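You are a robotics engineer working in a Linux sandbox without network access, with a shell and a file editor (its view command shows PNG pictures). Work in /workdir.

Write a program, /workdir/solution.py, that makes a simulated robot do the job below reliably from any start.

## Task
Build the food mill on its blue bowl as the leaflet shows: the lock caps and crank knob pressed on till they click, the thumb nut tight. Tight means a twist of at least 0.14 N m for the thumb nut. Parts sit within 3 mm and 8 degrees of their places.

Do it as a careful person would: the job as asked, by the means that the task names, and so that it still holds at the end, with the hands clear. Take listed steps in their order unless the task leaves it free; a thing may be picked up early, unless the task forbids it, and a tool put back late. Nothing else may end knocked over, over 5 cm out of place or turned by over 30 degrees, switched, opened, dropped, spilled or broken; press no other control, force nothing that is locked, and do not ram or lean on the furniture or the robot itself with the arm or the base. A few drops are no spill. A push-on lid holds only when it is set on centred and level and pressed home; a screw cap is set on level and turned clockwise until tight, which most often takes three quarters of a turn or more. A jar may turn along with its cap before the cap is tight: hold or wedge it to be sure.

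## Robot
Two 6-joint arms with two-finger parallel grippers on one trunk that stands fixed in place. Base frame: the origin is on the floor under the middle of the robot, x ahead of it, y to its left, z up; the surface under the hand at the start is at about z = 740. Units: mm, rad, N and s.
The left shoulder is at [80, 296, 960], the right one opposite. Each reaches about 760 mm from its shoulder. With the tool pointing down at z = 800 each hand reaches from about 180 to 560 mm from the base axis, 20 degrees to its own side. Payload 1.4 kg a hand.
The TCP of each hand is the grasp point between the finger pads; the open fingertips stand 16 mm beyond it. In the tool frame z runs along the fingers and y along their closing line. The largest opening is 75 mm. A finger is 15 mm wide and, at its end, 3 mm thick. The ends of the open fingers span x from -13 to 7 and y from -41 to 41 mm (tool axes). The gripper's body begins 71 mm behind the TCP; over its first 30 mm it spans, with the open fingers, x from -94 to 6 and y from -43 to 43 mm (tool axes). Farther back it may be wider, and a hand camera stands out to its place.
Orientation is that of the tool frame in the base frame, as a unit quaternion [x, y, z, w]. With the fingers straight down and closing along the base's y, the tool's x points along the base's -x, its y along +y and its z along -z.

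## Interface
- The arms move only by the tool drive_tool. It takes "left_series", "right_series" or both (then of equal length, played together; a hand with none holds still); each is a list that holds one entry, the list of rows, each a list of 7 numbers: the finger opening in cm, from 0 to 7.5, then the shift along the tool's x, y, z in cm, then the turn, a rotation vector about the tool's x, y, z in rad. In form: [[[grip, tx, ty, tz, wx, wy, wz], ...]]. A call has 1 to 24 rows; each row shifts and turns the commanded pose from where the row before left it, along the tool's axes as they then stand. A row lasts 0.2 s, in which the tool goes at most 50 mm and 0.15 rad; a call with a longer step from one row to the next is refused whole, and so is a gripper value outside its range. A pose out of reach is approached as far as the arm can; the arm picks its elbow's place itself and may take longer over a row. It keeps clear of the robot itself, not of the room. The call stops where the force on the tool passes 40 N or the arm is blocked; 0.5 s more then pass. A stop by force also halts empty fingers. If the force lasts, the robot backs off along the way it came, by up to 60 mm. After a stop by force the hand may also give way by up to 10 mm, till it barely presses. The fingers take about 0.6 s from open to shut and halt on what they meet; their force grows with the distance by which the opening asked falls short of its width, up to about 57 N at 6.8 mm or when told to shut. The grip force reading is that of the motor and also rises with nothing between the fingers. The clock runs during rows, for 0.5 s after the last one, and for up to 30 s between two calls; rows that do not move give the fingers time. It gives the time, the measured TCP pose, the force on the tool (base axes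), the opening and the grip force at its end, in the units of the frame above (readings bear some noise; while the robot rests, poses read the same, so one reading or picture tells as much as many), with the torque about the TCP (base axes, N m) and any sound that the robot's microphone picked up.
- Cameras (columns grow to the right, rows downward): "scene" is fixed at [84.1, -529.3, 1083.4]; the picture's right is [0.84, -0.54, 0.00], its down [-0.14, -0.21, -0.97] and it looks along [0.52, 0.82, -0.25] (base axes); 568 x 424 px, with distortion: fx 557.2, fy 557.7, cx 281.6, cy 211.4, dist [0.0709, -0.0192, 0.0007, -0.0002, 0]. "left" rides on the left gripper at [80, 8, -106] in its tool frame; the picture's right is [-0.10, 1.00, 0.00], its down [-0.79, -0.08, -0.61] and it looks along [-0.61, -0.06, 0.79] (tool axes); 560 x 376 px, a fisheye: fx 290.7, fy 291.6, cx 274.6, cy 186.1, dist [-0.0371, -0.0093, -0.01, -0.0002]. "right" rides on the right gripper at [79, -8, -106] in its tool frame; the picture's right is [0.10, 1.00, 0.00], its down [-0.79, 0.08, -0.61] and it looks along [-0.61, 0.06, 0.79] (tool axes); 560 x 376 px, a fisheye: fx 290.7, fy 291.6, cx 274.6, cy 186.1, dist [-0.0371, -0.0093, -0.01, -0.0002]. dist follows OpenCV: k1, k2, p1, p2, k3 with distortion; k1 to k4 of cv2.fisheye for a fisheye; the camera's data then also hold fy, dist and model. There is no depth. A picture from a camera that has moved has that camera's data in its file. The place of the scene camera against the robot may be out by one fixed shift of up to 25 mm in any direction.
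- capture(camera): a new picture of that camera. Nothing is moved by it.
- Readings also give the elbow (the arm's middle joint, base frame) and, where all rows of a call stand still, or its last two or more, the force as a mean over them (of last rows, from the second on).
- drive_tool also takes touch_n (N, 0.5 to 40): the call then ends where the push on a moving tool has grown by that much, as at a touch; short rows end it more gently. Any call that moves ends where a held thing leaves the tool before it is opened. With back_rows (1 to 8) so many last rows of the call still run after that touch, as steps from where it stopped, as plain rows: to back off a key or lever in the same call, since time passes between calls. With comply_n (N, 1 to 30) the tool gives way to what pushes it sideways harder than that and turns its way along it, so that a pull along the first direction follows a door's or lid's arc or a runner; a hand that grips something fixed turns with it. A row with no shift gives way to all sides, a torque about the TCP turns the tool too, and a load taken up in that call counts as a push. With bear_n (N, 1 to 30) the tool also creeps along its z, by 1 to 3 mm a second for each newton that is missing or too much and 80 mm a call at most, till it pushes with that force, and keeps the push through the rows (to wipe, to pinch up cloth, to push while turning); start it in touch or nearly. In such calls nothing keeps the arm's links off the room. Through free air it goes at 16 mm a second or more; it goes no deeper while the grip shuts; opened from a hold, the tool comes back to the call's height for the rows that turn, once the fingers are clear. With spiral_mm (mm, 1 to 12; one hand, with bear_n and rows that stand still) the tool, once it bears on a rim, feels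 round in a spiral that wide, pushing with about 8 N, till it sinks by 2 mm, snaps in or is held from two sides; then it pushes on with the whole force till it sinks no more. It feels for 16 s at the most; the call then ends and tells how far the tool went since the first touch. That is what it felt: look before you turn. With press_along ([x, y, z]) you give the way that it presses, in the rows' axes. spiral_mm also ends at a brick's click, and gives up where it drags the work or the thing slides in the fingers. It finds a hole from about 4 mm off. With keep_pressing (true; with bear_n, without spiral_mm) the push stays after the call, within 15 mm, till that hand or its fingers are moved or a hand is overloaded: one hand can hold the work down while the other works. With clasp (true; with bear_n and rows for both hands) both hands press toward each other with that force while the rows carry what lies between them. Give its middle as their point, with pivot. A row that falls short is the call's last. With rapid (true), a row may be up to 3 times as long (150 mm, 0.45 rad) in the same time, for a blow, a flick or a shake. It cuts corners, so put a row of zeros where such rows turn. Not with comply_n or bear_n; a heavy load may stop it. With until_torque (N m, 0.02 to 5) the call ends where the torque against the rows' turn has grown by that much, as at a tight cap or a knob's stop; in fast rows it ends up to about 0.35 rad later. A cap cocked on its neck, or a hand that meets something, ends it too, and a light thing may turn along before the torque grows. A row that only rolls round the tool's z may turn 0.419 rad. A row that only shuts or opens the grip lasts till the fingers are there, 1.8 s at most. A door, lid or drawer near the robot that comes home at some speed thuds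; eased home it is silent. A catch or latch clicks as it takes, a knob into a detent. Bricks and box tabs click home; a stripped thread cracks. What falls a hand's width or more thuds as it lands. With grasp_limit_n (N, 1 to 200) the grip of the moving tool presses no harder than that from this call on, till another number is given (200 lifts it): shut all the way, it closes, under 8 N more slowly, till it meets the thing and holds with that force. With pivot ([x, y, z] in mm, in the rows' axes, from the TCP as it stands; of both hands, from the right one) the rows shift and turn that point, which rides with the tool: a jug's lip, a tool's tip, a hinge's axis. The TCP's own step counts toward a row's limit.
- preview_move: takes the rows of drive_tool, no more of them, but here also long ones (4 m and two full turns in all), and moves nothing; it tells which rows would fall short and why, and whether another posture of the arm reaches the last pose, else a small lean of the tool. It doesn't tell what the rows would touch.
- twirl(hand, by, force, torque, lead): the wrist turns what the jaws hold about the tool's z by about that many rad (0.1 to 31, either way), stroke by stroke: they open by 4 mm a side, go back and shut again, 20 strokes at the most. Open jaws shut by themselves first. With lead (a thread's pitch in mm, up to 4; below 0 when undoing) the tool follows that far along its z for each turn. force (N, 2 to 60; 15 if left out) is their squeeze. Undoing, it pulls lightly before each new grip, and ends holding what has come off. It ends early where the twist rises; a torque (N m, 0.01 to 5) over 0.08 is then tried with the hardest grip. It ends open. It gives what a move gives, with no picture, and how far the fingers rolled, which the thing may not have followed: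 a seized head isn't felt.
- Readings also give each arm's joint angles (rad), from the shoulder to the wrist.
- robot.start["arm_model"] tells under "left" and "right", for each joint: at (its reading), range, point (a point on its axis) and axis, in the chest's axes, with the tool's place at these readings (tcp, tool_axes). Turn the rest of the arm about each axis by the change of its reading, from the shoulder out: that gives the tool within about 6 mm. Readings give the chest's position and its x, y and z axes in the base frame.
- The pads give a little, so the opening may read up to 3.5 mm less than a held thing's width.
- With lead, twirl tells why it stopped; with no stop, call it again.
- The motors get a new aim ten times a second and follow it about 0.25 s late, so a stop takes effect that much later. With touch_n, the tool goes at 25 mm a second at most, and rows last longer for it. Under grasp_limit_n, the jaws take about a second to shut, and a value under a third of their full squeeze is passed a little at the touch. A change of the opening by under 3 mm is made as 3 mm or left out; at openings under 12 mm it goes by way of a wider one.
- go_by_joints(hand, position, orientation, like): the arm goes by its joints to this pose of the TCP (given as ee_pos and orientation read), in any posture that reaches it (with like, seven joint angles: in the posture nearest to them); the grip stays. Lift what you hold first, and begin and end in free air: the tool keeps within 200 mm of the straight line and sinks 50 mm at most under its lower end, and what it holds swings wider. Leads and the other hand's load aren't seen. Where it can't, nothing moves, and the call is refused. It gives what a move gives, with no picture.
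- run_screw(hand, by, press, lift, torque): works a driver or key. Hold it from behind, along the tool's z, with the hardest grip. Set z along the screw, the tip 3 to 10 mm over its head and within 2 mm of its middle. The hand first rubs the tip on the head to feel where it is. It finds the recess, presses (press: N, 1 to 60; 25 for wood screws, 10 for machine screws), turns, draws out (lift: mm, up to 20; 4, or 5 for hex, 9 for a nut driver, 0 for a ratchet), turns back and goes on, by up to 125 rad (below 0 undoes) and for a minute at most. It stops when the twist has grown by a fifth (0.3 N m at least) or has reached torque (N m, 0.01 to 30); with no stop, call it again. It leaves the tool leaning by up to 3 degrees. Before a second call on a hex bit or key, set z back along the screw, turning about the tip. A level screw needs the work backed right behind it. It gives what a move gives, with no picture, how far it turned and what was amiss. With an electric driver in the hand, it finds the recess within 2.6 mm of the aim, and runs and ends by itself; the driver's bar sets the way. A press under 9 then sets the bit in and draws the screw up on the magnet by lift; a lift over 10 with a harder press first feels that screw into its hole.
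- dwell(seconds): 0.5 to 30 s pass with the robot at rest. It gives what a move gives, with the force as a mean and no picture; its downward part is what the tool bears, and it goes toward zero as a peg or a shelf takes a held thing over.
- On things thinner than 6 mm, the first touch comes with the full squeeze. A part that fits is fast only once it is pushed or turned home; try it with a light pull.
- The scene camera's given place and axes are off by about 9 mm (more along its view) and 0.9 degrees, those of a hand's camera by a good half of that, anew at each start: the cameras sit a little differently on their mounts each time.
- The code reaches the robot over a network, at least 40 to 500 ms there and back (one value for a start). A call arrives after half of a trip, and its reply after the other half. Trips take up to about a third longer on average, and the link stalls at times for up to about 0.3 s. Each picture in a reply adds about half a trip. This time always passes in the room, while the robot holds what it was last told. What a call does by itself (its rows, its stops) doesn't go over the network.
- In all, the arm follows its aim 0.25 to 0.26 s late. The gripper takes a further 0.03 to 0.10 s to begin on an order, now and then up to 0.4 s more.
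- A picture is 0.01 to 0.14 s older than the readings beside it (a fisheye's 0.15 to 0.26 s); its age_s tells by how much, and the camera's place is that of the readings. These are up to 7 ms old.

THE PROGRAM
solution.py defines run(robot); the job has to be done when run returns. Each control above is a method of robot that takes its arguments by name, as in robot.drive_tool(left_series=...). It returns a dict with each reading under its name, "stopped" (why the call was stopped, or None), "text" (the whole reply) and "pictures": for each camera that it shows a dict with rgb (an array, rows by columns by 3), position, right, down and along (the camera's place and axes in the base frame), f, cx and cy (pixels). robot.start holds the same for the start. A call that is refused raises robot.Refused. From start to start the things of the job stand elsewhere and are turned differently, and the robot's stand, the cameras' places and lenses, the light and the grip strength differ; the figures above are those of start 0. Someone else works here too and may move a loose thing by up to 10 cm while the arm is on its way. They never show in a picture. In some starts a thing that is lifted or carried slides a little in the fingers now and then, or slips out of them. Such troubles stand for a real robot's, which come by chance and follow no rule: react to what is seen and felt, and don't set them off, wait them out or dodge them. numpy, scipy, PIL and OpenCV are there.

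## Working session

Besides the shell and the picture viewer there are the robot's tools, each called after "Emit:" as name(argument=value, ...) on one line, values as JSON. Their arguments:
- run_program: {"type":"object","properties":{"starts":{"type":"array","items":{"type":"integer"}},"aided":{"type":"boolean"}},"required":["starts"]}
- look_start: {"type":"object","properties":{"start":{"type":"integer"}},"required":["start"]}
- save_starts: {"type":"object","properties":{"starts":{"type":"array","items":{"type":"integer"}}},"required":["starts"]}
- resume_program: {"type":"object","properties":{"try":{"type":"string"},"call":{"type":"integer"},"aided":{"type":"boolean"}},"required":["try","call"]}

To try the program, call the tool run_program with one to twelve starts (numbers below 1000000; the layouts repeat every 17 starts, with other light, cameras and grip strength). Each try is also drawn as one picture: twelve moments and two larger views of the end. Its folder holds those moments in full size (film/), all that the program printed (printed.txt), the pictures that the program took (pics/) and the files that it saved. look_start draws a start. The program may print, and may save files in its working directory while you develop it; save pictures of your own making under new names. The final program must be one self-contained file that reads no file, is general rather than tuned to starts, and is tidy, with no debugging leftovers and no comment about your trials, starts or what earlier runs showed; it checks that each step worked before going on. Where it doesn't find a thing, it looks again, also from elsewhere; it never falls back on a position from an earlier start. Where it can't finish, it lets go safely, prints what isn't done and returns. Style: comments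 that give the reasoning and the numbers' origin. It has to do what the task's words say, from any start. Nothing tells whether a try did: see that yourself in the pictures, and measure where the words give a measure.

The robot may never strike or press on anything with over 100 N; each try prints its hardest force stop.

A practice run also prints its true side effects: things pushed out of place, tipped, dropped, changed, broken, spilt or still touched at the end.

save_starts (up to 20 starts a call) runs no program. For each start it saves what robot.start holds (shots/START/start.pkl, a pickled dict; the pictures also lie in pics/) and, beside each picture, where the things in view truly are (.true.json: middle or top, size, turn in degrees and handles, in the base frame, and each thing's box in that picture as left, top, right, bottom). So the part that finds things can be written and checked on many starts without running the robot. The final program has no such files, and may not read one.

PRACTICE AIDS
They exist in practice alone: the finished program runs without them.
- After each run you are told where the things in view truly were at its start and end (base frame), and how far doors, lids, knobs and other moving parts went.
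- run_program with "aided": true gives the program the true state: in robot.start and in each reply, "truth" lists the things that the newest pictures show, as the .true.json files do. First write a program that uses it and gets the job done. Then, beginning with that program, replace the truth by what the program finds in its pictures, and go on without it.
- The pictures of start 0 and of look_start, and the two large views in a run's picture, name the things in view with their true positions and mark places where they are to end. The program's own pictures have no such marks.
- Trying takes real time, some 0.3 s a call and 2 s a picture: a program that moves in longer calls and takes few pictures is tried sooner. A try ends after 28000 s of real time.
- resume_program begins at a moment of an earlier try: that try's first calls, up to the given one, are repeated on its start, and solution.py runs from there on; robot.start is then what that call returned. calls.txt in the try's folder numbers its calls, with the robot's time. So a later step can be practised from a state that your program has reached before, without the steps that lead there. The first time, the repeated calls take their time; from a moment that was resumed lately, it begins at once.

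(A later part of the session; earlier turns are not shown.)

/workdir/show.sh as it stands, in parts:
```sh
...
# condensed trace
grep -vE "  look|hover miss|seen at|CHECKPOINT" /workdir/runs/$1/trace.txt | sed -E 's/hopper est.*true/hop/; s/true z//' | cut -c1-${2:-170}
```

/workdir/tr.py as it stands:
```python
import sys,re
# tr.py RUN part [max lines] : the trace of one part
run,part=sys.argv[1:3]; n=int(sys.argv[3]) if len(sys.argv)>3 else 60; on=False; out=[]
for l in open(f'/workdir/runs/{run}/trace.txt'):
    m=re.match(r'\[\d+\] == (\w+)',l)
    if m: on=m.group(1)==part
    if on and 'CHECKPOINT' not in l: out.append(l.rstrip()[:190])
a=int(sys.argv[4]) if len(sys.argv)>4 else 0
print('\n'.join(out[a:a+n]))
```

Emit:
run_program(starts=[46,47,48,49,50,51,52,53,54,55,56,57], aided=true)

```text
start 46: the program ran to its end; ended at 1951 s after 1525 calls; force stops 0; side effects: none; picture: runs/036_start46/film.png
truly, at the start (base frame, mm): mill bowl middle [560.0, 146.0, 771.0], turned -91.0 degrees; mill hopper middle [549.0, 383.0, 786.0], turned -131.0 degrees; sieve disc middle [657.0, -167.0, 754.0], turned -37.0 degrees; mill rotor middle [376.0, 51.0, 790.0], turned 71.0 degrees; rotor spring middle [465.0, 242.0, 750.0], turned 162.0 degrees; spring collar middle [435.0, 287.0, 745.0], turned -84.0 degrees; mill bridge middle [513.0, -104.0, 745.0], turned -141.0 degrees; mill crank middle [346.0, 402.0, 753.0], turned -108.0 degrees; lock cap middle [412.0, 214.0, 748.0], turned -113.0 degrees; lock cap middle [588.0, 1.0, 748.0], turned -108.0 degrees; thumb nut middle [522.0, 18.0, 751.0], turned 35.0 degrees; crank knob middle [346.0, 324.0, 751.0], turned -122.0 degrees; red tin lid middle [359.0, -271.0, 746.0], turned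 -91.0 degrees; annatto tin middle [444.0, -272.0, 764.0], turned -91.0 degrees; orange tin lid middle [358.0, -351.0, 746.0], turned -91.0 degrees; thyme tin middle [443.0, -352.0, 764.0], turned -91.0 degrees
truly, at the end (base frame, mm): mill bowl middle [562.0, 91.0, 771.0], turned -92.0 degrees; mill hopper middle [561.0, 90.0, 830.0], turned 166.0 degrees; sieve disc middle [561.0, 89.0, 801.0], turned 30.0 degrees; mill rotor middle [562.0, 90.0, 840.0], turned 68.0 degrees; rotor spring middle [562.0, 89.0, 834.0], turned 134.0 degrees; spring collar middle [562.0, 89.0, 849.0], turned -118.0 degrees; mill bridge middle [561.0, 90.0, 860.0], turned -14.0 degrees; mill crank middle [577.0, 72.0, 881.0], turned -50.0 degrees; lock cap middle [632.0, 73.0, 873.0], turned -126.0 degrees; lock cap middle [490.0, 108.0, 873.0], turned -121.0 degrees; thumb nut middle [562.0, 90.0, 890.0], turned -36.0 degrees; crank knob middle [593.0, 53.0, 890.0], turned -150.0 degrees; red tin lid middle [359.0, -271.0, 746.0], turned -91.0 degrees; orange tin lid middle [358.0, -351.0, 746.0], turned -91.0 degrees; annatto tin middle [444.0, -272.0, 764.0], turned -91.0 degrees; thyme tin middle [443.0, -352.0, 764.0], turned -91.0 degrees
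Setback: the right arm was stopped: stopped in row 5 (right hand): the held thing left the tool; the commanded pose is now the measured one.
Setback: a pose is out of the left arm's reach.
Setback: a pose is out of the left arm's reach.
Setback: a pose is out of the left arm's reach.
Setback: the left arm was stopped: stopped in row 7 (left hand): the held thing left the tool; the commanded pose is now the measured one.
Setback: the left arm was stopped: stopped in row 6 (left hand): the held thing left the tool; the commanded pose is now the measured one.
The food mill is built.

start 47: the program ran to its end; ended at 1431 s after 1239 calls; force stops 0; side effects: none; picture: runs/036_start47/film.png
truly, at the start (base frame, mm): mill bowl middle [552.0, 141.0, 771.0], turned -104.0 degrees; mill hopper middle [590.0, 355.0, 786.0], turned -76.0 degrees; sieve disc middle [639.0, -139.0, 754.0], turned 37.0 degrees; mill rotor middle [593.0, -14.0, 790.0], turned -54.0 degrees; rotor spring middle [351.0, -168.0, 750.0], turned 94.0 degrees; spring collar middle [332.0, 415.0, 745.0], turned 42.0 degrees; mill bridge middle [478.0, -90.0, 745.0], turned -169.0 degrees; mill crank middle [403.0, 421.0, 753.0], turned 160.0 degrees; lock cap middle [366.0, 293.0, 748.0], turned 57.0 degrees; lock cap middle [386.0, 73.0, 748.0], turned 105.0 degrees; thumb nut middle [404.0, 211.0, 751.0], turned 48.0 degrees; crank knob middle [349.0, 107.0, 751.0], turned 68.0 degrees; red tin lid middle [359.0, -271.0, 746.0], turned -91.0 degrees; annatto tin middle [444.0, -272.0, 764.0], turned -91.0 degrees; orange tin lid middle [358.0, -351.0, 746.0], turned -91.0 degrees; thyme tin middle [443.0, -352.0, 764.0], turned -91.0 degrees
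truly, at the end (base frame, mm): mill bowl middle [548.0, 145.0, 771.0], turned -105.0 degrees; mill hopper middle [548.0, 146.0, 830.0], turned -32.0 degrees; sieve disc middle [548.0, 147.0, 801.0], turned 93.0 degrees; mill rotor middle [548.0, 147.0, 840.0], turned -79.0 degrees; rotor spring middle [548.0, 147.0, 834.0], turned 101.0 degrees; spring collar middle [548.0, 147.0, 849.0], turned -25.0 degrees; mill bridge middle [548.0, 147.0, 860.0], turned 148.0 degrees; mill crank middle [544.0, 170.0, 881.0], turned 99.0 degrees; lock cap middle [487.0, 186.0, 873.0], turned 39.0 degrees; lock cap middle [610.0, 107.0, 873.0], turned 119.0 degrees; thumb nut middle [548.0, 147.0, 890.0], turned 19.0 degrees; crank knob middle [541.0, 194.0, 890.0], turned 170.0 degrees; red tin lid middle [359.0, -271.0, 746.0], turned -91.0 degrees; orange tin lid middle [358.0, -351.0, 746.0], turned -91.0 degrees; annatto tin middle [444.0, -272.0, 764.0], turned -91.0 degrees; thyme tin middle [443.0, -352.0, 764.0], turned -91.0 degrees
The food mill is built.

start 48: the program ran to its end; ended at 941 s after 1134 calls; force stops 1, the hardest at 40 N; side effects: none; picture: runs/036_start48/film.png
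truly, at the start (base frame, mm): mill bowl middle [514.0, 123.0, 771.0], turned -111.0 degrees; mill hopper middle [554.0, 319.0, 786.0], turned -75.0 degrees; sieve disc middle [642.0, -178.0, 754.0], turned 57.0 degrees; mill rotor middle [539.0, -51.0, 790.0], turned -51.0 degrees; rotor spring middle [385.0, 60.0, 750.0], turned -27.0 degrees; spring collar middle [295.0, 62.0, 745.0], turned -55.0 degrees; mill bridge middle [415.0, -156.0, 745.0], turned 93.0 degrees; mill crank middle [350.0, 153.0, 753.0], turned -4.0 degrees; lock cap middle [433.0, -44.0, 748.0], turned 73.0 degrees; lock cap middle [463.0, -251.0, 748.0], turned -43.0 degrees; thumb nut middle [440.0, 237.0, 751.0], turned -65.0 degrees; crank knob middle [299.0, 276.0, 751.0], turned 119.0 degrees; red tin lid middle [324.0, -306.0, 746.0], turned -91.0 degrees; annatto tin middle [409.0, -307.0, 764.0], turned -91.0 degrees; orange tin lid middle [322.0, -386.0, 746.0], turned -91.0 degrees; thyme tin middle [407.0, -387.0, 764.0], turned -91.0 degrees
truly, at the end (base frame, mm): mill bowl middle [511.0, 113.0, 771.0], turned -95.0 degrees; mill hopper middle [511.0, 115.0, 830.0], turned -20.0 degrees; mill rotor middle [511.0, 116.0, 840.0], turned -21.0 degrees; rotor spring middle [511.0, 116.0, 834.0], turned -1.0 degrees; spring collar middle [511.0, 116.0, 849.0], turned -19.0 degrees; mill bridge middle [511.0, 115.0, 860.0], turned 160.0 degrees; mill crank middle [350.0, 153.0, 753.0], turned -4.0 degrees; lock cap middle [443.0, -51.0, 748.0], turned 75.0 degrees; lock cap middle [442.0, 140.0, 873.0], turned 27.0 degrees; thumb nut middle [440.0, 237.0, 751.0], turned -65.0 degrees; crank knob middle [299.0, 276.0, 751.0], turned 119.0 degrees; red tin lid middle [324.0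, -306.0, 746.0], turned -91.0 degrees; annatto tin middle [409.0, -307.0, 764.0], turned -91.0 degrees; orange tin lid middle [322.0, -386.0, 746.0], turned -91.0 degrees; thyme tin middle [407.0, -387.0, 764.0], turned -91.0 degrees; green tin lid middle [321.0, -466.0, 746.0], turned -91.0 degrees
Setback: the cap does not click.
Setback: the cap does not click.
Setback: the cap does not click.
Setback: the cap does not click.
Not put on: cap, crank, nut, knob.

start 49: the program ran to its end; ended at 613 s after 583 calls; force stops 0; side effects: none; picture: runs/036_start49/film.png
truly, at the start (base frame, mm): mill bowl middle [481.0, 92.0, 771.0], turned -96.0 degrees; mill hopper middle [573.0, 342.0, 786.0], turned 44.0 degrees; sieve disc middle [317.0, -215.0, 754.0], turned 116.0 degrees; mill rotor middle [550.0, -85.0, 790.0], turned -43.0 degrees; rotor spring middle [387.0, -29.0, 750.0], turned 116.0 degrees; spring collar middle [296.0, 334.0, 745.0], turned -30.0 degrees; mill bridge middle [485.0, -134.0, 745.0], turned -35.0 degrees; mill crank middle [399.0, 300.0, 753.0], turned 122.0 degrees; lock cap middle [290.0, 17.0, 748.0], turned 168.0 degrees; lock cap middle [283.0, 124.0, 748.0], turned 7.0 degrees; thumb nut middle [244.0, -102.0, 751.0], turned 38.0 degrees; crank knob middle [331.0, -71.0, 751.0], turned -13.0 degrees; annatto tin middle [373.0, -343.0, 764.0], turned -91.0 degrees; red tin lid middle [288.0, -341.0, 746.0], turned -91.0 degrees; thyme tin middle [372.0, -423.0, 764.0], turned -91.0 degrees; orange tin lid middle [287.0, -421.0, 746.0], turned -91.0 degrees
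truly, at the end (base frame, mm): mill bowl middle [482.0, 92.0, 771.0], turned -96.0 degrees; mill hopper middle [482.0, 92.0, 830.0], turned -13.0 degrees; mill rotor middle [482.0, 94.0, 840.0], turned -41.0 degrees; rotor spring middle [482.0, 94.0, 834.0], turned 135.0 degrees; spring collar middle [483.0, 94.0, 849.0], turned -106.0 degrees; mill bridge middle [393.0, 282.0, 754.0], turned 0.0 degrees; mill crank middle [399.0, 300.0, 753.0], turned 122.0 degrees; lock cap middle [290.0, 17.0, 748.0], turned 168.0 degrees; lock cap middle [283.0, 124.0, 748.0], turned 7.0 degrees; thumb nut middle [244.0, -102.0, 751.0], turned 38.0 degrees; crank knob middle [331.0, -71.0, 751.0], turned -13.0 degrees; annatto tin middle [373.0, -343.0, 764.0], turned -91.0 degrees; red tin lid middle [288.0, -341.0, 746.0], turned -91.0 degrees; thyme tin middle [372.0, -423.0, 764.0], turned -91.0 degrees; orange tin lid middle [287.0, -421.0, 746.0], turned -91.0 degrees; chili tin middle [371.0, -503.0, 764.0], turned -91.0 degrees
Setback: no clear way for the left arm.
Setback: no clear way for the left arm.
Setback: the bridge can't be made out in the fingers.
While clearing the left hand: the bridge can't be made out in the fingers.
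While clearing the left hand: the bridge can't be made out in the fingers.
While clearing the left hand: the bridge can't be made out in the fingers.
Setback: there is no way to hold the bridge.
While clearing the left hand: a pose is out of the left arm's reach.
While clearing the left hand: a pose is out of the left arm's reach.
While clearing the left hand: a pose is out of the left arm's reach.
Setback: the left arm finds no place to look from.
While clearing the left hand: a pose is out of the left arm's reach.
While clearing the left hand: a pose is out of the left arm's reach.
While clearing the left hand: a pose is out of the left arm's reach.
Setback: the left arm finds no place to look from.
While clearing the left hand: a pose is out of the left arm's reach.
While clearing the left hand: a pose is out of the left arm's reach.
While clearing the left hand: a pose is out of the left arm's reach.
Not put on: bridge, cap, cap, crank, nut, knob.

start 50: the program ran to its end; ended at 1768 s after 1491 calls; force stops 0; side effects: none; picture: runs/036_start50/film.png
truly, at the start (base frame, mm): mill bowl middle [515.0, 191.0, 771.0], turned -112.0 degrees; mill hopper middle [461.0, 423.0, 786.0], turned -58.0 degrees; sieve disc middle [449.0, -2.0, 754.0], turned 161.0 degrees; mill rotor middle [584.0, 15.0, 790.0], turned -47.0 degrees; rotor spring middle [340.0, 28.0, 750.0], turned -4.0 degrees; spring collar middle [348.0, 214.0, 745.0], turned -105.0 degrees; mill bridge middle [329.0, -112.0, 745.0], turned -147.0 degrees; mill crank middle [371.0, 128.0, 753.0], turned 162.0 degrees; lock cap middle [360.0, 64.0, 748.0], turned -82.0 degrees; lock cap middle [311.0, -3.0, 748.0], turned -27.0 degrees; thumb nut middle [561.0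, -130.0, 751.0], turned 154.0 degrees; crank knob middle [325.0, 279.0, 751.0], turned 156.0 degrees; red tin lid middle [324.0, -235.0, 746.0], turned -91.0 degrees; annatto tin middle [409.0, -237.0, 764.0], turned -91.0 degrees; orange tin lid middle [322.0, -315.0, 746.0], turned -91.0 degrees; thyme tin middle [407.0, -317.0, 764.0], turned -91.0 degrees
truly, at the end (base frame, mm): mill bowl middle [527.0, 208.0, 771.0], turned -120.0 degrees; mill hopper middle [638.0, 153.0, 803.0], turned -135.0 degrees; sieve disc middle [618.0, 173.0, 803.0], turned 39.0 degrees; mill bridge middle [659.0, 132.0, 801.0], turned -135.0 degrees; mill crank middle [692.0, 134.0, 800.0], turned 47.0 degrees; lock cap middle [628.0, 82.0, 757.0], turned -134.0 degrees; lock cap middle [711.0, 164.0, 845.0], turned -159.0 degrees; thumb nut middle [682.0, 111.0, 799.0], turned 61.0 degrees; crank knob middle [325.0, 279.0, 751.0], turned 156.0 degrees; orange tin lid middle [322.0, -315.0, 746.0], turned -91.0 degrees; thyme tin middle [407.0, -317.0, 764.0], turned -91.0 degrees; red tin lid middle [324.0, -235.0, 746.0], turned -91.0 degrees; annatto tin middle [409.0, -237.0, 764.0], turned -91.0 degrees; green tin lid middle [321.0, -395.0, 746.0], turned -91.0 degrees; chili tin middle [406.0, -397.0, 764.0], turned -91.0 degrees; spice deck middle [548.0, -304.0, 755.0], turned -76.0 degrees
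Setback: the spring sits -4.8 mm high and leans by 4 degrees.
Setback: the fingers closed to 0.0 mm on the nut.
Setback: the nut is nowhere to be seen.
Setback: the nut is nowhere to be seen.
Setback: the nut is nowhere to be seen.
Not put on: nut, knob.

start 51: the program ran to its end; ended at 1544 s after 1434 calls; force stops 0; side effects: none; picture: runs/036_start51/film.png
truly, at the start (base frame, mm): mill bowl middle [525.0, 252.0, 771.0], turned -91.0 degrees; mill hopper middle [553.0, 457.0, 786.0], turned -79.0 degrees; sieve disc middle [614.0, -77.0, 754.0], turned -123.0 degrees; mill rotor middle [570.0, 109.0, 790.0], turned -51.0 degrees; rotor spring middle [348.0, 418.0, 750.0], turned 7.0 degrees; spring collar middle [342.0, 238.0, 745.0], turned -31.0 degrees; mill bridge middle [449.0, -15.0, 745.0], turned 49.0 degrees; mill crank middle [382.0, 536.0, 753.0], turned 162.0 degrees; lock cap middle [413.0, 93.0, 748.0], turned 126.0 degrees; lock cap middle [384.0, 294.0, 748.0], turned 119.0 degrees; thumb nut middle [409.0, 190.0, 751.0], turned 179.0 degrees; crank knob middle [300.0, 105.0, 751.0], turned -149.0 degrees; green tin lid middle [321.0, -325.0, 746.0], turned -91.0 degrees; chili tin middle [406.0, -326.0, 764.0], turned -91.0 degrees; orange tin lid middle [322.0, -245.0, 746.0], turned -91.0 degrees; spacer tube middle [318.0, -545.0, 765.0], turned -91.0 degrees
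truly, at the end (base frame, mm): mill bowl middle [527.0, 253.0, 771.0], turned -92.0 degrees; mill hopper middle [528.0, 252.0, 830.0], turned -170.0 degrees; sieve disc middle [528.0, 251.0, 801.0], turned -51.0 degrees; mill rotor middle [528.0, 251.0, 840.0], turned -39.0 degrees; rotor spring middle [529.0, 251.0, 834.0], turned -31.0 degrees; spring collar middle [529.0, 251.0, 849.0], turned -37.0 degrees; mill bridge middle [528.0, 251.0, 860.0], turned 10.0 degrees; mill crank middle [525.0, 227.0, 881.0], turned -100.0 degrees; lock cap middle [599.0, 265.0, 873.0], turned 153.0 degrees; lock cap middle [456.0, 239.0, 873.0], turned 99.0 degrees; thumb nut middle [528.0, 251.0, 890.0], turned 161.0 degrees; crank knob middle [520.0, 203.0, 890.0], turned -170.0 degrees; chili tin middle [406.0, -326.0, 764.0], turned -91.0 degrees; green tin lid middle [321.0, -325.0, 746.0], turned -91.0 degrees; thyme tin middle [407.0, -246.0, 764.0], turned -91.0 degrees; orange tin lid middle [322.0, -245.0, 746.0], turned -91.0 degrees
Setback: the spring sits 1.9 mm high and leans by 8 degrees.
Setback: a pose is out of the left arm's reach.
Setback: a pose is out of the left arm's reach.
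The food mill is built.

start 52: the program ran to its end; ended at 1151 s after 1259 calls; force stops 0; side effects: mill crank is still touched; picture: runs/036_start52/film.png
truly, at the start (base frame, mm): mill bowl middle [517.0, 151.0, 771.0], turned -95.0 degrees; mill hopper middle [565.0, 402.0, 786.0], turned 151.0 degrees; sieve disc middle [661.0, -114.0, 754.0], turned 120.0 degrees; mill rotor middle [565.0, -28.0, 790.0], turned -34.0 degrees; rotor spring middle [371.0, 309.0, 750.0], turned 60.0 degrees; spring collar middle [420.0, 287.0, 745.0], turned -24.0 degrees; mill bridge middle [427.0, -142.0, 745.0], turned 49.0 degrees; mill crank middle [360.0, 448.0, 753.0], turned -118.0 degrees; lock cap middle [476.0, 21.0, 748.0], turned 60.0 degrees; lock cap middle [336.0, 255.0, 748.0], turned 20.0 degrees; thumb nut middle [386.0, -106.0, 751.0], turned -135.0 degrees; crank knob middle [358.0, 53.0, 751.0], turned 75.0 degrees; green tin lid middle [356.0, -431.0, 746.0], turned -91.0 degrees; orange tin lid middle [358.0, -351.0, 746.0], turned -91.0 degrees; chili tin middle [441.0, -432.0, 764.0], turned -91.0 degrees; thyme tin middle [443.0, -352.0, 764.0], turned -91.0 degrees
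truly, at the end (base frame, mm): mill bowl middle [517.0, 150.0, 771.0], turned -95.0 degrees; mill hopper middle [516.0, 151.0, 830.0], turned 144.0 degrees; sieve disc middle [515.0, 152.0, 801.0], turned -155.0 degrees; mill rotor middle [515.0, 152.0, 840.0], turned -20.0 degrees; rotor spring middle [515.0, 152.0, 834.0], turned 42.0 degrees; spring collar middle [515.0, 152.0, 849.0], turned -34.0 degrees; mill bridge middle [516.0, 152.0, 860.0], turned -36.0 degrees; mill crank middle [347.0, 309.0, 912.0], turned -120.0 degrees; lock cap middle [575.0, 108.0, 873.0], turned 68.0 degrees; lock cap middle [457.0, 194.0, 873.0], turned 13.0 degrees; thumb nut middle [386.0, -106.0, 751.0], turned -135.0 degrees; crank knob middle [358.0, 53.0, 751.0], turned 75.0 degrees; orange tin lid middle [358.0, -351.0, 746.0], turned -91.0 degrees; red tin lid middle [359.0, -271.0, 746.0], turned -91.0 degrees; thyme tin middle [443.0, -352.0, 764.0], turned -91.0 degrees; annatto tin middle [444.0, -272.0, 764.0], turned -91.0 degrees
Setback: the crank is nowhere to be seen.
Setback: the crank is nowhere to be seen.
Setback: the disc is not where it was seen.
Setback: no clear way for the left arm.
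Setback: no clear way for the left arm.
Setback: no clear way for the left arm.
Setback: no clear way for the left arm.
While clearing the left hand: a pose is out of the left arm's reach.
While clearing the left hand: a pose is out of the left arm's reach.
While clearing the left hand: a pose is out of the left arm's reach.
Not put on: crank, nut, knob.

start 53: the program ran to its end; ended at 920 s after 981 calls; force stops 0; side effects: none; picture: runs/036_start53/film.png
truly, at the start (base frame, mm): mill bowl middle [560.0, 146.0, 771.0], turned -91.0 degrees; mill hopper middle [589.0, 351.0, 786.0], turned -79.0 degrees; sieve disc middle [653.0, -117.0, 754.0], turned -83.0 degrees; mill rotor middle [598.0, 11.0, 790.0], turned -51.0 degrees; rotor spring middle [368.0, 372.0, 750.0], turned -2.0 degrees; spring collar middle [459.0, 418.0, 745.0], turned -98.0 degrees; mill bridge middle [492.0, -75.0, 745.0], turned -120.0 degrees; mill crank middle [473.0, 244.0, 753.0], turned 38.0 degrees; lock cap middle [326.0, -90.0, 748.0], turned -162.0 degrees; lock cap middle [584.0, -70.0, 748.0], turned -166.0 degrees; thumb nut middle [526.0, -172.0, 751.0], turned -27.0 degrees; crank knob middle [404.0, 297.0, 751.0], turned 10.0 degrees; red tin lid middle [359.0, -271.0, 746.0], turned -91.0 degrees; annatto tin middle [444.0, -272.0, 764.0], turned -91.0 degrees; orange tin lid middle [358.0, -351.0, 746.0], turned -91.0 degrees; thyme tin middle [443.0, -352.0, 764.0], turned -91.0 degrees
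truly, at the end (base frame, mm): mill bowl middle [517.0, 168.0, 771.0], turned -130.0 degrees; mill hopper middle [517.0, 168.0, 830.0], turned -110.0 degrees; sieve disc middle [517.0, 167.0, 801.0], turned -47.0 degrees; mill rotor middle [518.0, 167.0, 840.0], turned -55.0 degrees; rotor spring middle [518.0, 168.0, 834.0], turned -41.0 degrees; spring collar middle [517.0, 168.0, 849.0], turned -119.0 degrees; mill bridge middle [592.0, 48.0, 745.0], turned 149.0 degrees; mill crank middle [473.0, 244.0, 753.0], turned 38.0 degrees; lock cap middle [326.0, -90.0, 748.0], turned -162.0 degrees; lock cap middle [604.0, -82.0, 748.0], turned -163.0 degrees; thumb nut middle [526.0, -172.0, 751.0], turned -27.0 degrees; crank knob middle [404.0, 297.0, 751.0], turned 10.0 degrees; orange tin lid middle [358.0, -351.0, 746.0], turned -91.0 degrees; red tin lid middle [359.0, -271.0, 746.0], turned -91.0 degrees; thyme tin middle [443.0, -352.0, 764.0], turned -91.0 degrees; annatto tin middle [444.0, -272.0, 764.0], turned -91.0 degrees
Setback: the mill is not where it was seen.
Setback: the cap does not click.
Setback: the cap does not click.
Setback: the cap has passed beside its seat.
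Setback: the cap has passed beside its seat.
Not put on: cap, cap, crank, nut, knob.

start 54: the program ran to its end; ended at 1402 s after 1445 calls; force stops 0; side effects: none; picture: runs/036_start54/film.png
truly, at the start (base frame, mm): mill bowl middle [527.0, 228.0, 771.0], turned 48.0 degrees; mill hopper middle [629.0, 386.0, 786.0], turned -13.0 degrees; sieve disc middle [715.0, -166.0, 754.0], turned -44.0 degrees; mill rotor middle [639.0, -33.0, 790.0], turned -86.0 degrees; rotor spring middle [440.0, 148.0, 750.0], turned 22.0 degrees; spring collar middle [395.0, 298.0, 745.0], turned -112.0 degrees; mill bridge middle [444.0, -101.0, 745.0], turned 52.0 degrees; mill crank middle [435.0, 378.0, 753.0], turned 120.0 degrees; lock cap middle [442.0, -175.0, 748.0], turned -172.0 degrees; lock cap middle [425.0, 200.0, 748.0], turned -131.0 degrees; thumb nut middle [456.0, 59.0, 751.0], turned -114.0 degrees; crank knob middle [536.0, -6.0, 751.0], turned -46.0 degrees; red tin lid middle [430.0, -271.0, 746.0], turned -91.0 degrees; annatto tin middle [515.0, -272.0, 764.0], turned -91.0 degrees; orange tin lid middle [428.0, -351.0, 746.0], turned -91.0 degrees; thyme tin middle [513.0, -352.0, 764.0], turned -91.0 degrees
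truly, at the end (base frame, mm): mill bowl middle [530.0, 225.0, 771.0], turned 49.0 degrees; mill hopper middle [530.0, 224.0, 830.0], turned -37.0 degrees; sieve disc middle [530.0, 223.0, 801.0], turned -17.0 degrees; mill rotor middle [530.0, 222.0, 840.0], turned -94.0 degrees; rotor spring middle [531.0, 222.0, 834.0], turned 35.0 degrees; spring collar middle [531.0, 222.0, 849.0], turned 167.0 degrees; mill bridge middle [530.0, 223.0, 860.0], turned 143.0 degrees; mill crank middle [511.0, 237.0, 881.0], turned 143.0 degrees; lock cap middle [472.0, 268.0, 873.0], turned -120.0 degrees; lock cap middle [588.0, 180.0, 873.0], turned -135.0 degrees; thumb nut middle [530.0, 222.0, 890.0], turned -114.0 degrees; crank knob middle [491.0, 252.0, 890.0], turned 154.0 degrees; red tin lid middle [430.0, -271.0, 746.0], turned -91.0 degrees; orange tin lid middle [428.0, -351.0, 746.0], turned -91.0 degrees; green tin lid middle [427.0, -431.0, 746.0], turned -91.0 degrees; annatto tin middle [515.0, -272.0, 764.0], turned -91.0 degrees
Setback: no clear way for the right arm.
The food mill is built.

start 55: the program ran to its end; ended at 992 s after 849 calls; force stops 0; side effects: none; picture: runs/036_start55/film.png
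truly, at the start (base frame, mm): mill bowl middle [561.0, 208.0, 771.0], turned -68.0 degrees; mill hopper middle [624.0, 386.0, 786.0], turned -79.0 degrees; sieve disc middle [636.0, -104.0, 754.0], turned 42.0 degrees; mill rotor middle [495.0, -54.0, 790.0], turned -135.0 degrees; rotor spring middle [502.0, 317.0, 750.0], turned 2.0 degrees; spring collar middle [494.0, 79.0, 745.0], turned -9.0 degrees; mill bridge middle [404.0, -101.0, 745.0], turned 137.0 degrees; mill crank middle [410.0, 323.0, 753.0], turned -44.0 degrees; lock cap middle [415.0, 51.0, 748.0], turned -160.0 degrees; lock cap middle [558.0, -2.0, 748.0], turned -54.0 degrees; thumb nut middle [465.0, 137.0, 751.0], turned -6.0 degrees; crank knob middle [512.0, 28.0, 751.0], turned 144.0 degrees; red tin lid middle [394.0, -235.0, 746.0], turned -91.0 degrees; annatto tin middle [479.0, -237.0, 764.0], turned -91.0 degrees; orange tin lid middle [393.0, -315.0, 746.0], turned -91.0 degrees; thyme tin middle [478.0, -317.0, 764.0], turned -91.0 degrees
truly, at the end (base frame, mm): mill bowl middle [543.0, 231.0, 771.0], turned -104.0 degrees; mill hopper middle [542.0, 231.0, 830.0], turned -74.0 degrees; sieve disc middle [541.0, 231.0, 801.0], turned 58.0 degrees; mill rotor middle [540.0, 231.0, 840.0], turned -136.0 degrees; spring collar middle [540.0, 231.0, 849.0], turned -26.0 degrees; mill bridge middle [541.0, 231.0, 860.0], turned 106.0 degrees; mill crank middle [410.0, 323.0, 753.0], turned -44.0 degrees; lock cap middle [415.0, 51.0, 748.0], turned -160.0 degrees; lock cap middle [566.0, -8.0, 748.0], turned -56.0 degrees; thumb nut middle [465.0, 137.0, 751.0], turned -6.0 degrees; crank knob middle [512.0, 28.0, 751.0], turned 144.0 degrees; orange tin lid middle [393.0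, -315.0, 746.0], turned -91.0 degrees; red tin lid middle [394.0, -235.0, 746.0], turned -91.0 degrees; green tin lid middle [392.0, -395.0, 746.0], turned -91.0 degrees; thyme tin middle [478.0, -317.0, 764.0], turned -91.0 degrees; annatto tin middle [479.0, -237.0, 764.0], turned -91.0 degrees
Setback: no clear way for the right arm.
Setback: no clear way for the right arm.
Setback: the mill is not where it was seen.
Setback: the cap is not where it was seen.
Setback: the left arm was stopped: stopped in row 12 (left hand): the arm was blocked; the commanded pose is now the measured one.
Setback: the mill is not where it was seen.
Not put on: cap, cap, crank, nut, knob.

start 56: the program ran to its end; ended at 1939 s after 1431 calls; force stops 0; side effects: none; picture: runs/036_start56/film.png
truly, at the start (base frame, mm): mill bowl middle [539.0, 165.0, 771.0], turned -91.0 degrees; mill hopper middle [480.0, 399.0, 786.0], turned -154.0 degrees; sieve disc middle [656.0, -142.0, 754.0], turned 159.0 degrees; mill rotor middle [609.0, 1.0, 790.0], turned -47.0 degrees; rotor spring middle [398.0, 203.0, 750.0], turned 82.0 degrees; spring collar middle [324.0, 353.0, 745.0], turned 41.0 degrees; mill bridge middle [451.0, -49.0, 745.0], turned -106.0 degrees; mill crank middle [350.0, 283.0, 753.0], turned 42.0 degrees; lock cap middle [365.0, 111.0, 748.0], turned -169.0 degrees; lock cap middle [348.0, -31.0, 748.0], turned -107.0 degrees; thumb nut middle [357.0, -118.0, 751.0], turned -101.0 degrees; crank knob middle [334.0, 78.0, 751.0], turned 105.0 degrees; green tin lid middle [356.0, -431.0, 746.0], turned -91.0 degrees; orange tin lid middle [358.0, -351.0, 746.0], turned -91.0 degrees; chili tin middle [441.0, -432.0, 764.0], turned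 -91.0 degrees; thyme tin middle [443.0, -352.0, 764.0], turned -91.0 degrees
truly, at the end (base frame, mm): mill bowl middle [538.0, 160.0, 771.0], turned -86.0 degrees; mill hopper middle [538.0, 160.0, 830.0], turned 161.0 degrees; sieve disc middle [539.0, 159.0, 801.0], turned -151.0 degrees; mill rotor middle [539.0, 159.0, 840.0], turned -165.0 degrees; rotor spring middle [539.0, 159.0, 834.0], turned -37.0 degrees; spring collar middle [539.0, 159.0, 849.0], turned -103.0 degrees; mill bridge middle [539.0, 159.0, 860.0], turned -19.0 degrees; mill crank middle [517.0, 154.0, 881.0], turned -166.0 degrees; lock cap middle [469.0, 183.0, 873.0], turned -170.0 degrees; lock cap middle [607.0, 136.0, 873.0], turned -67.0 degrees; thumb nut middle [539.0, 159.0, 890.0], turned 160.0 degrees; crank knob middle [493.0, 148.0, 890.0], turned 179.0 degrees; orange tin lid middle [358.0, -351.0, 746.0], turned -91.0 degrees; red tin lid middle [359.0, -271.0, 746.0], turned -91.0 degrees; thyme tin middle [443.0, -352.0, 764.0], turned -91.0 degrees; annatto tin middle [444.0, -272.0, 764.0], turned -91.0 degrees
Setback: the cap does not click.
The food mill is built.

start 57: the program ran to its end; ended at 1769 s after 1712 calls; force stops 0; side effects: none; picture: runs/036_start57/film.png
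truly, at the start (base frame, mm): mill bowl middle [533.0, 149.0, 771.0], turned -98.0 degrees; mill hopper middle [609.0, 393.0, 786.0], turned 26.0 degrees; sieve disc middle [615.0, -153.0, 754.0], turned 49.0 degrees; mill rotor middle [632.0, -22.0, 790.0], turned -49.0 degrees; rotor spring middle [451.0, 306.0, 750.0], turned 145.0 degrees; spring collar middle [372.0, 106.0, 745.0], turned -70.0 degrees; mill bridge middle [461.0, -33.0, 745.0], turned -93.0 degrees; mill crank middle [381.0, 242.0, 753.0], turned 179.0 degrees; lock cap middle [486.0, -138.0, 748.0], turned 135.0 degrees; lock cap middle [516.0, -162.0, 748.0], turned -57.0 degrees; thumb nut middle [490.0, -200.0, 751.0], turned -153.0 degrees; crank knob middle [372.0, 38.0, 751.0], turned -60.0 degrees; green tin lid middle [356.0, -431.0, 746.0], turned -91.0 degrees; orange tin lid middle [358.0, -351.0, 746.0], turned -91.0 degrees; chili tin middle [441.0, -432.0, 764.0], turned -91.0 degrees; spacer tube middle [353.0, -651.0, 765.0], turned -91.0 degrees
truly, at the end (base frame, mm): mill bowl middle [553.0, 171.0, 771.0], turned -112.0 degrees; mill hopper middle [676.0, 90.0, 803.0], turned -112.0 degrees; sieve disc middle [649.0, 100.0, 802.0], turned 72.0 degrees; mill bridge middle [704.0, 80.0, 801.0], turned 68.0 degrees; mill crank middle [731.0, 95.0, 794.0], turned 73.0 degrees; lock cap middle [738.0, 129.0, 845.0], turned 69.0 degrees; lock cap middle [695.0, 21.0, 757.0], turned -110.0 degrees; thumb nut middle [732.0, 70.0, 799.0], turned -108.0 degrees; crank knob middle [372.0, 38.0, 751.0], turned -60.0 degrees; red tin lid middle [359.0, -271.0, 746.0], turned -91.0 degrees; orange tin lid middle [358.0, -351.0, 746.0], turned -91.0 degrees; annatto tin middle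 [444.0, -272.0, 764.0], turned -91.0 degrees; thyme tin middle [443.0, -352.0, 764.0], turned -91.0 degrees; green tin lid middle [356.0, -431.0, 746.0], turned -91.0 degrees; chili tin middle [441.0, -432.0, 764.0], turned -91.0 degrees; spice deck middle [583.0, -339.0, 755.0], turned -76.0 degrees
Setback: the spring sits -5.4 mm high and leans by 3 degrees.
Setback: the fingers closed to 19.8 mm on the spring.
Setback: the spring catches 53 mm over its seat.
Setback: the fingers closed to 0.0 mm on the nut.
Setback: the nut is nowhere to be seen.
Setback: the nut is nowhere to be seen.
Setback: the nut is nowhere to be seen.
Not put on: nut, knob.
```

```bash
cd /workdir; for s in 50 57; do echo == $s; python tr.py 036_start$s nut 400 | grep -vE "  look|hover miss|seen at" | sed -E 's/hopper est.*true/hop/; s/true z//' | awk '/SETBACK/{print; exit} {print}' | tail -22 | cut -c1-230; done
```

```text
== 50
[920]   nut over rotor 92.3  [883.0, 906.0] nut-rot -30 rot -48 crank 137 (5) bowl -113 hop [516 190 830] y-33 t0 z784
[926]   stroke 6 [0.07] F [-2.6, -0.9, 6.2] R [-0.02  0.38 -0.05]
[936]   stroke 6 [0.04] F [-2.0, 0.8, 8.0] R [ 0.23  0.14 -0.2 ]
[942]   nut over rotor 91.7  [882.0, 905.0] nut-rot 55 rot -49 crank 136 (5) bowl -113 hop [517 190 830] y-33 t0 z784
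[949]   stroke 6 [0.07] F [-2.5, 0.5, 6.4] R [-0.01  0.25 -0.08]
[959]   stroke 6 [0.07] F [-2.9, 0.1, 7.1] R [-0.34 -0.05 -0.32]
[965]   nut over rotor 91.6  [882.0, 904.0] nut-rot 136 rot -48 crank 135 (3) bowl -113 hop [517 190 830] y-32 t0 z784
[972]   stroke 6 [0.1] F [-3.3, 0.0, 4.3] R [-0.11  0.11 -0.17]
[982]   stroke 6 [0.07] F [-3.2, 0.6, 5.1] R [-0.22  0.36 -0.18]
[988]   nut over rotor 90.9  [881.0, 903.0] nut-rot -137 rot -50 crank 133 (3) bowl -113 hop [517 190 830] y-31 t0 z784
[994]   stroke 6 [0.07] F [-2.6, 1.4, 7.6] R [ 0.01 -0.3   0.15]
[1003]   stroke 6 [0.09] F [-2.9, -0.2, 6.0] R [-0.03  0.18  0.26]
[1009]   nut over rotor 90.2  [880.0, 903.0] nut-rot -52 rot -53 crank 128 (1) bowl -113 hop [517 190 830] y-31 t0 z784
[1015]   stroke 6 [0.02] F [-2.3, 1.0, 5.7] R [0.29 0.23 0.46]
[1017]  friction 0.067
[1017]   widest -70
[1017]   widest 70
[1021]   nut over rotor 89.9  [880.0, 902.0] nut-rot 170 rot -54 crank 126 (0) bowl -113 hop [517 190 830] y-30 t0 z784
[1052]   stroke 34 [0.08 0.11 0.1  0.11 0.13 0.09 0.09 0.11 0.08 0.09 0.05 0.09 0.08 0.07 0.06 0.05 0.1  0.08 0.03 0.05 0.13 0.15 0.05 0.15] F [-4.4, -0.9, -5.4] R [ 0.    0.01 -0.08]
[1053]   !! ['heard: thud']
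[1058]   nut over rotor 89.4  [784.0, 814.0] nut-rot -165 rot -134 crank 47 (1) bowl -120 hop [638 153 803] y-135 t92 z699
[1063] SETBACK the fingers closed to 0.0 mm on the nut
== 57
[1103]   stroke 6 [0.07] F [-3.9, 0.6, 4.8] R [0.01 0.02 0.14]
[1115]   stroke 6 [0.08] F [-2.3, 0.4, 5.6] R [-0.18 -0.04 -0.02]
[1120]   nut over rotor 92.5  [882.0, 905.0] nut-rot 129 rot -70 crank 173 (3) bowl -100 hop [539 148 830] y-7 t0 z784
[1126]   stroke 6 [0.08] F [-3.2, -1.0, 6.2] R [ 0.26 -0.19 -0.02]
[1137]   stroke 6 [0.13] F [-3.0, 0.1, 5.4] R [ 0.33 -0.31 -0.39]
[1142]   nut over rotor 91.6  [882.0, 904.0] nut-rot -144 rot -71 crank 172 (3) bowl -100 hop [539 148 830] y-7 t0 z784
[1148]   stroke 6 [0.08] F [-2.4, 0.4, 6.1] R [-0.16 -0.22 -0.18]
[1158]   stroke 6 [0.05] F [-2.8, 0.3, 6.0] R [ 0.23 -0.1   0.06]
[1164]   nut over rotor 90.9  [881.0, 903.0] nut-rot -60 rot -72 crank 169 (1) bowl -101 hop [539 149 830] y-8 t0 z784
[1171]   stroke 6 [0.11] F [-3.5, 1.3, 6.3] R [0.35 0.18 0.15]
[1180]   stroke 6 [0.07] F [-2.9, 1.1, 6.6] R [0.38 0.07 0.03]
[1186]   nut over rotor 90.3  [880.0, 903.0] nut-rot 24 rot -72 crank 169 (1) bowl -101 hop [540 149 830] y-8 t0 z784
[1194]   stroke 6 [0.06] F [-3.5, -0.5, 5.8] R [-0.38  0.17  0.04]
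[1196]  friction 0.075
[1196]   widest -70
[1196]   widest 70
[1200]   nut over rotor 89.9  [880.0, 902.0] nut-rot -114 rot -72 crank 169 (1) bowl -102 hop [540 149 830] y-8 t0 z784
[1229]   stroke 34 [0.08 0.11 0.09 0.09 0.11 0.1  0.09 0.11 0.07 0.07 0.09 0.05 0.09 0.04 0.08 0.09 0.08 0.1  0.08 0.14 0.08 0.1  0.1  0.08] F [-1.7, -2.0, 32.7] R [ 0.23  0.28 -0.22]
[1235]   nut over rotor 89.5  [879.0, 902.0] nut-rot 110 rot -73 crank 165 (-2) bowl -102 hop [540 149 830] y-8 t0 z784
[1265]   stroke 34 [0.13 0.1  0.14 0.13 0.1  0.16 0.09 0.1  0.05 0.03 0.09 0.06 0.08 0.06 0.11 0.12 0.11 0.09 0.09 0.13 0.17 0.27 0.25 0.01] F [0.8, 0.0, -3.9] R [0.   0.   0.05]
[1270]   nut over rotor 89.1  [780.0, 818.0] nut-rot -1 rot -107 crank 73 (0) bowl -112 hop [676  90 803] y-112 t92 z699
[1275] SETBACK the fingers closed to 0.0 mm on the nut
```

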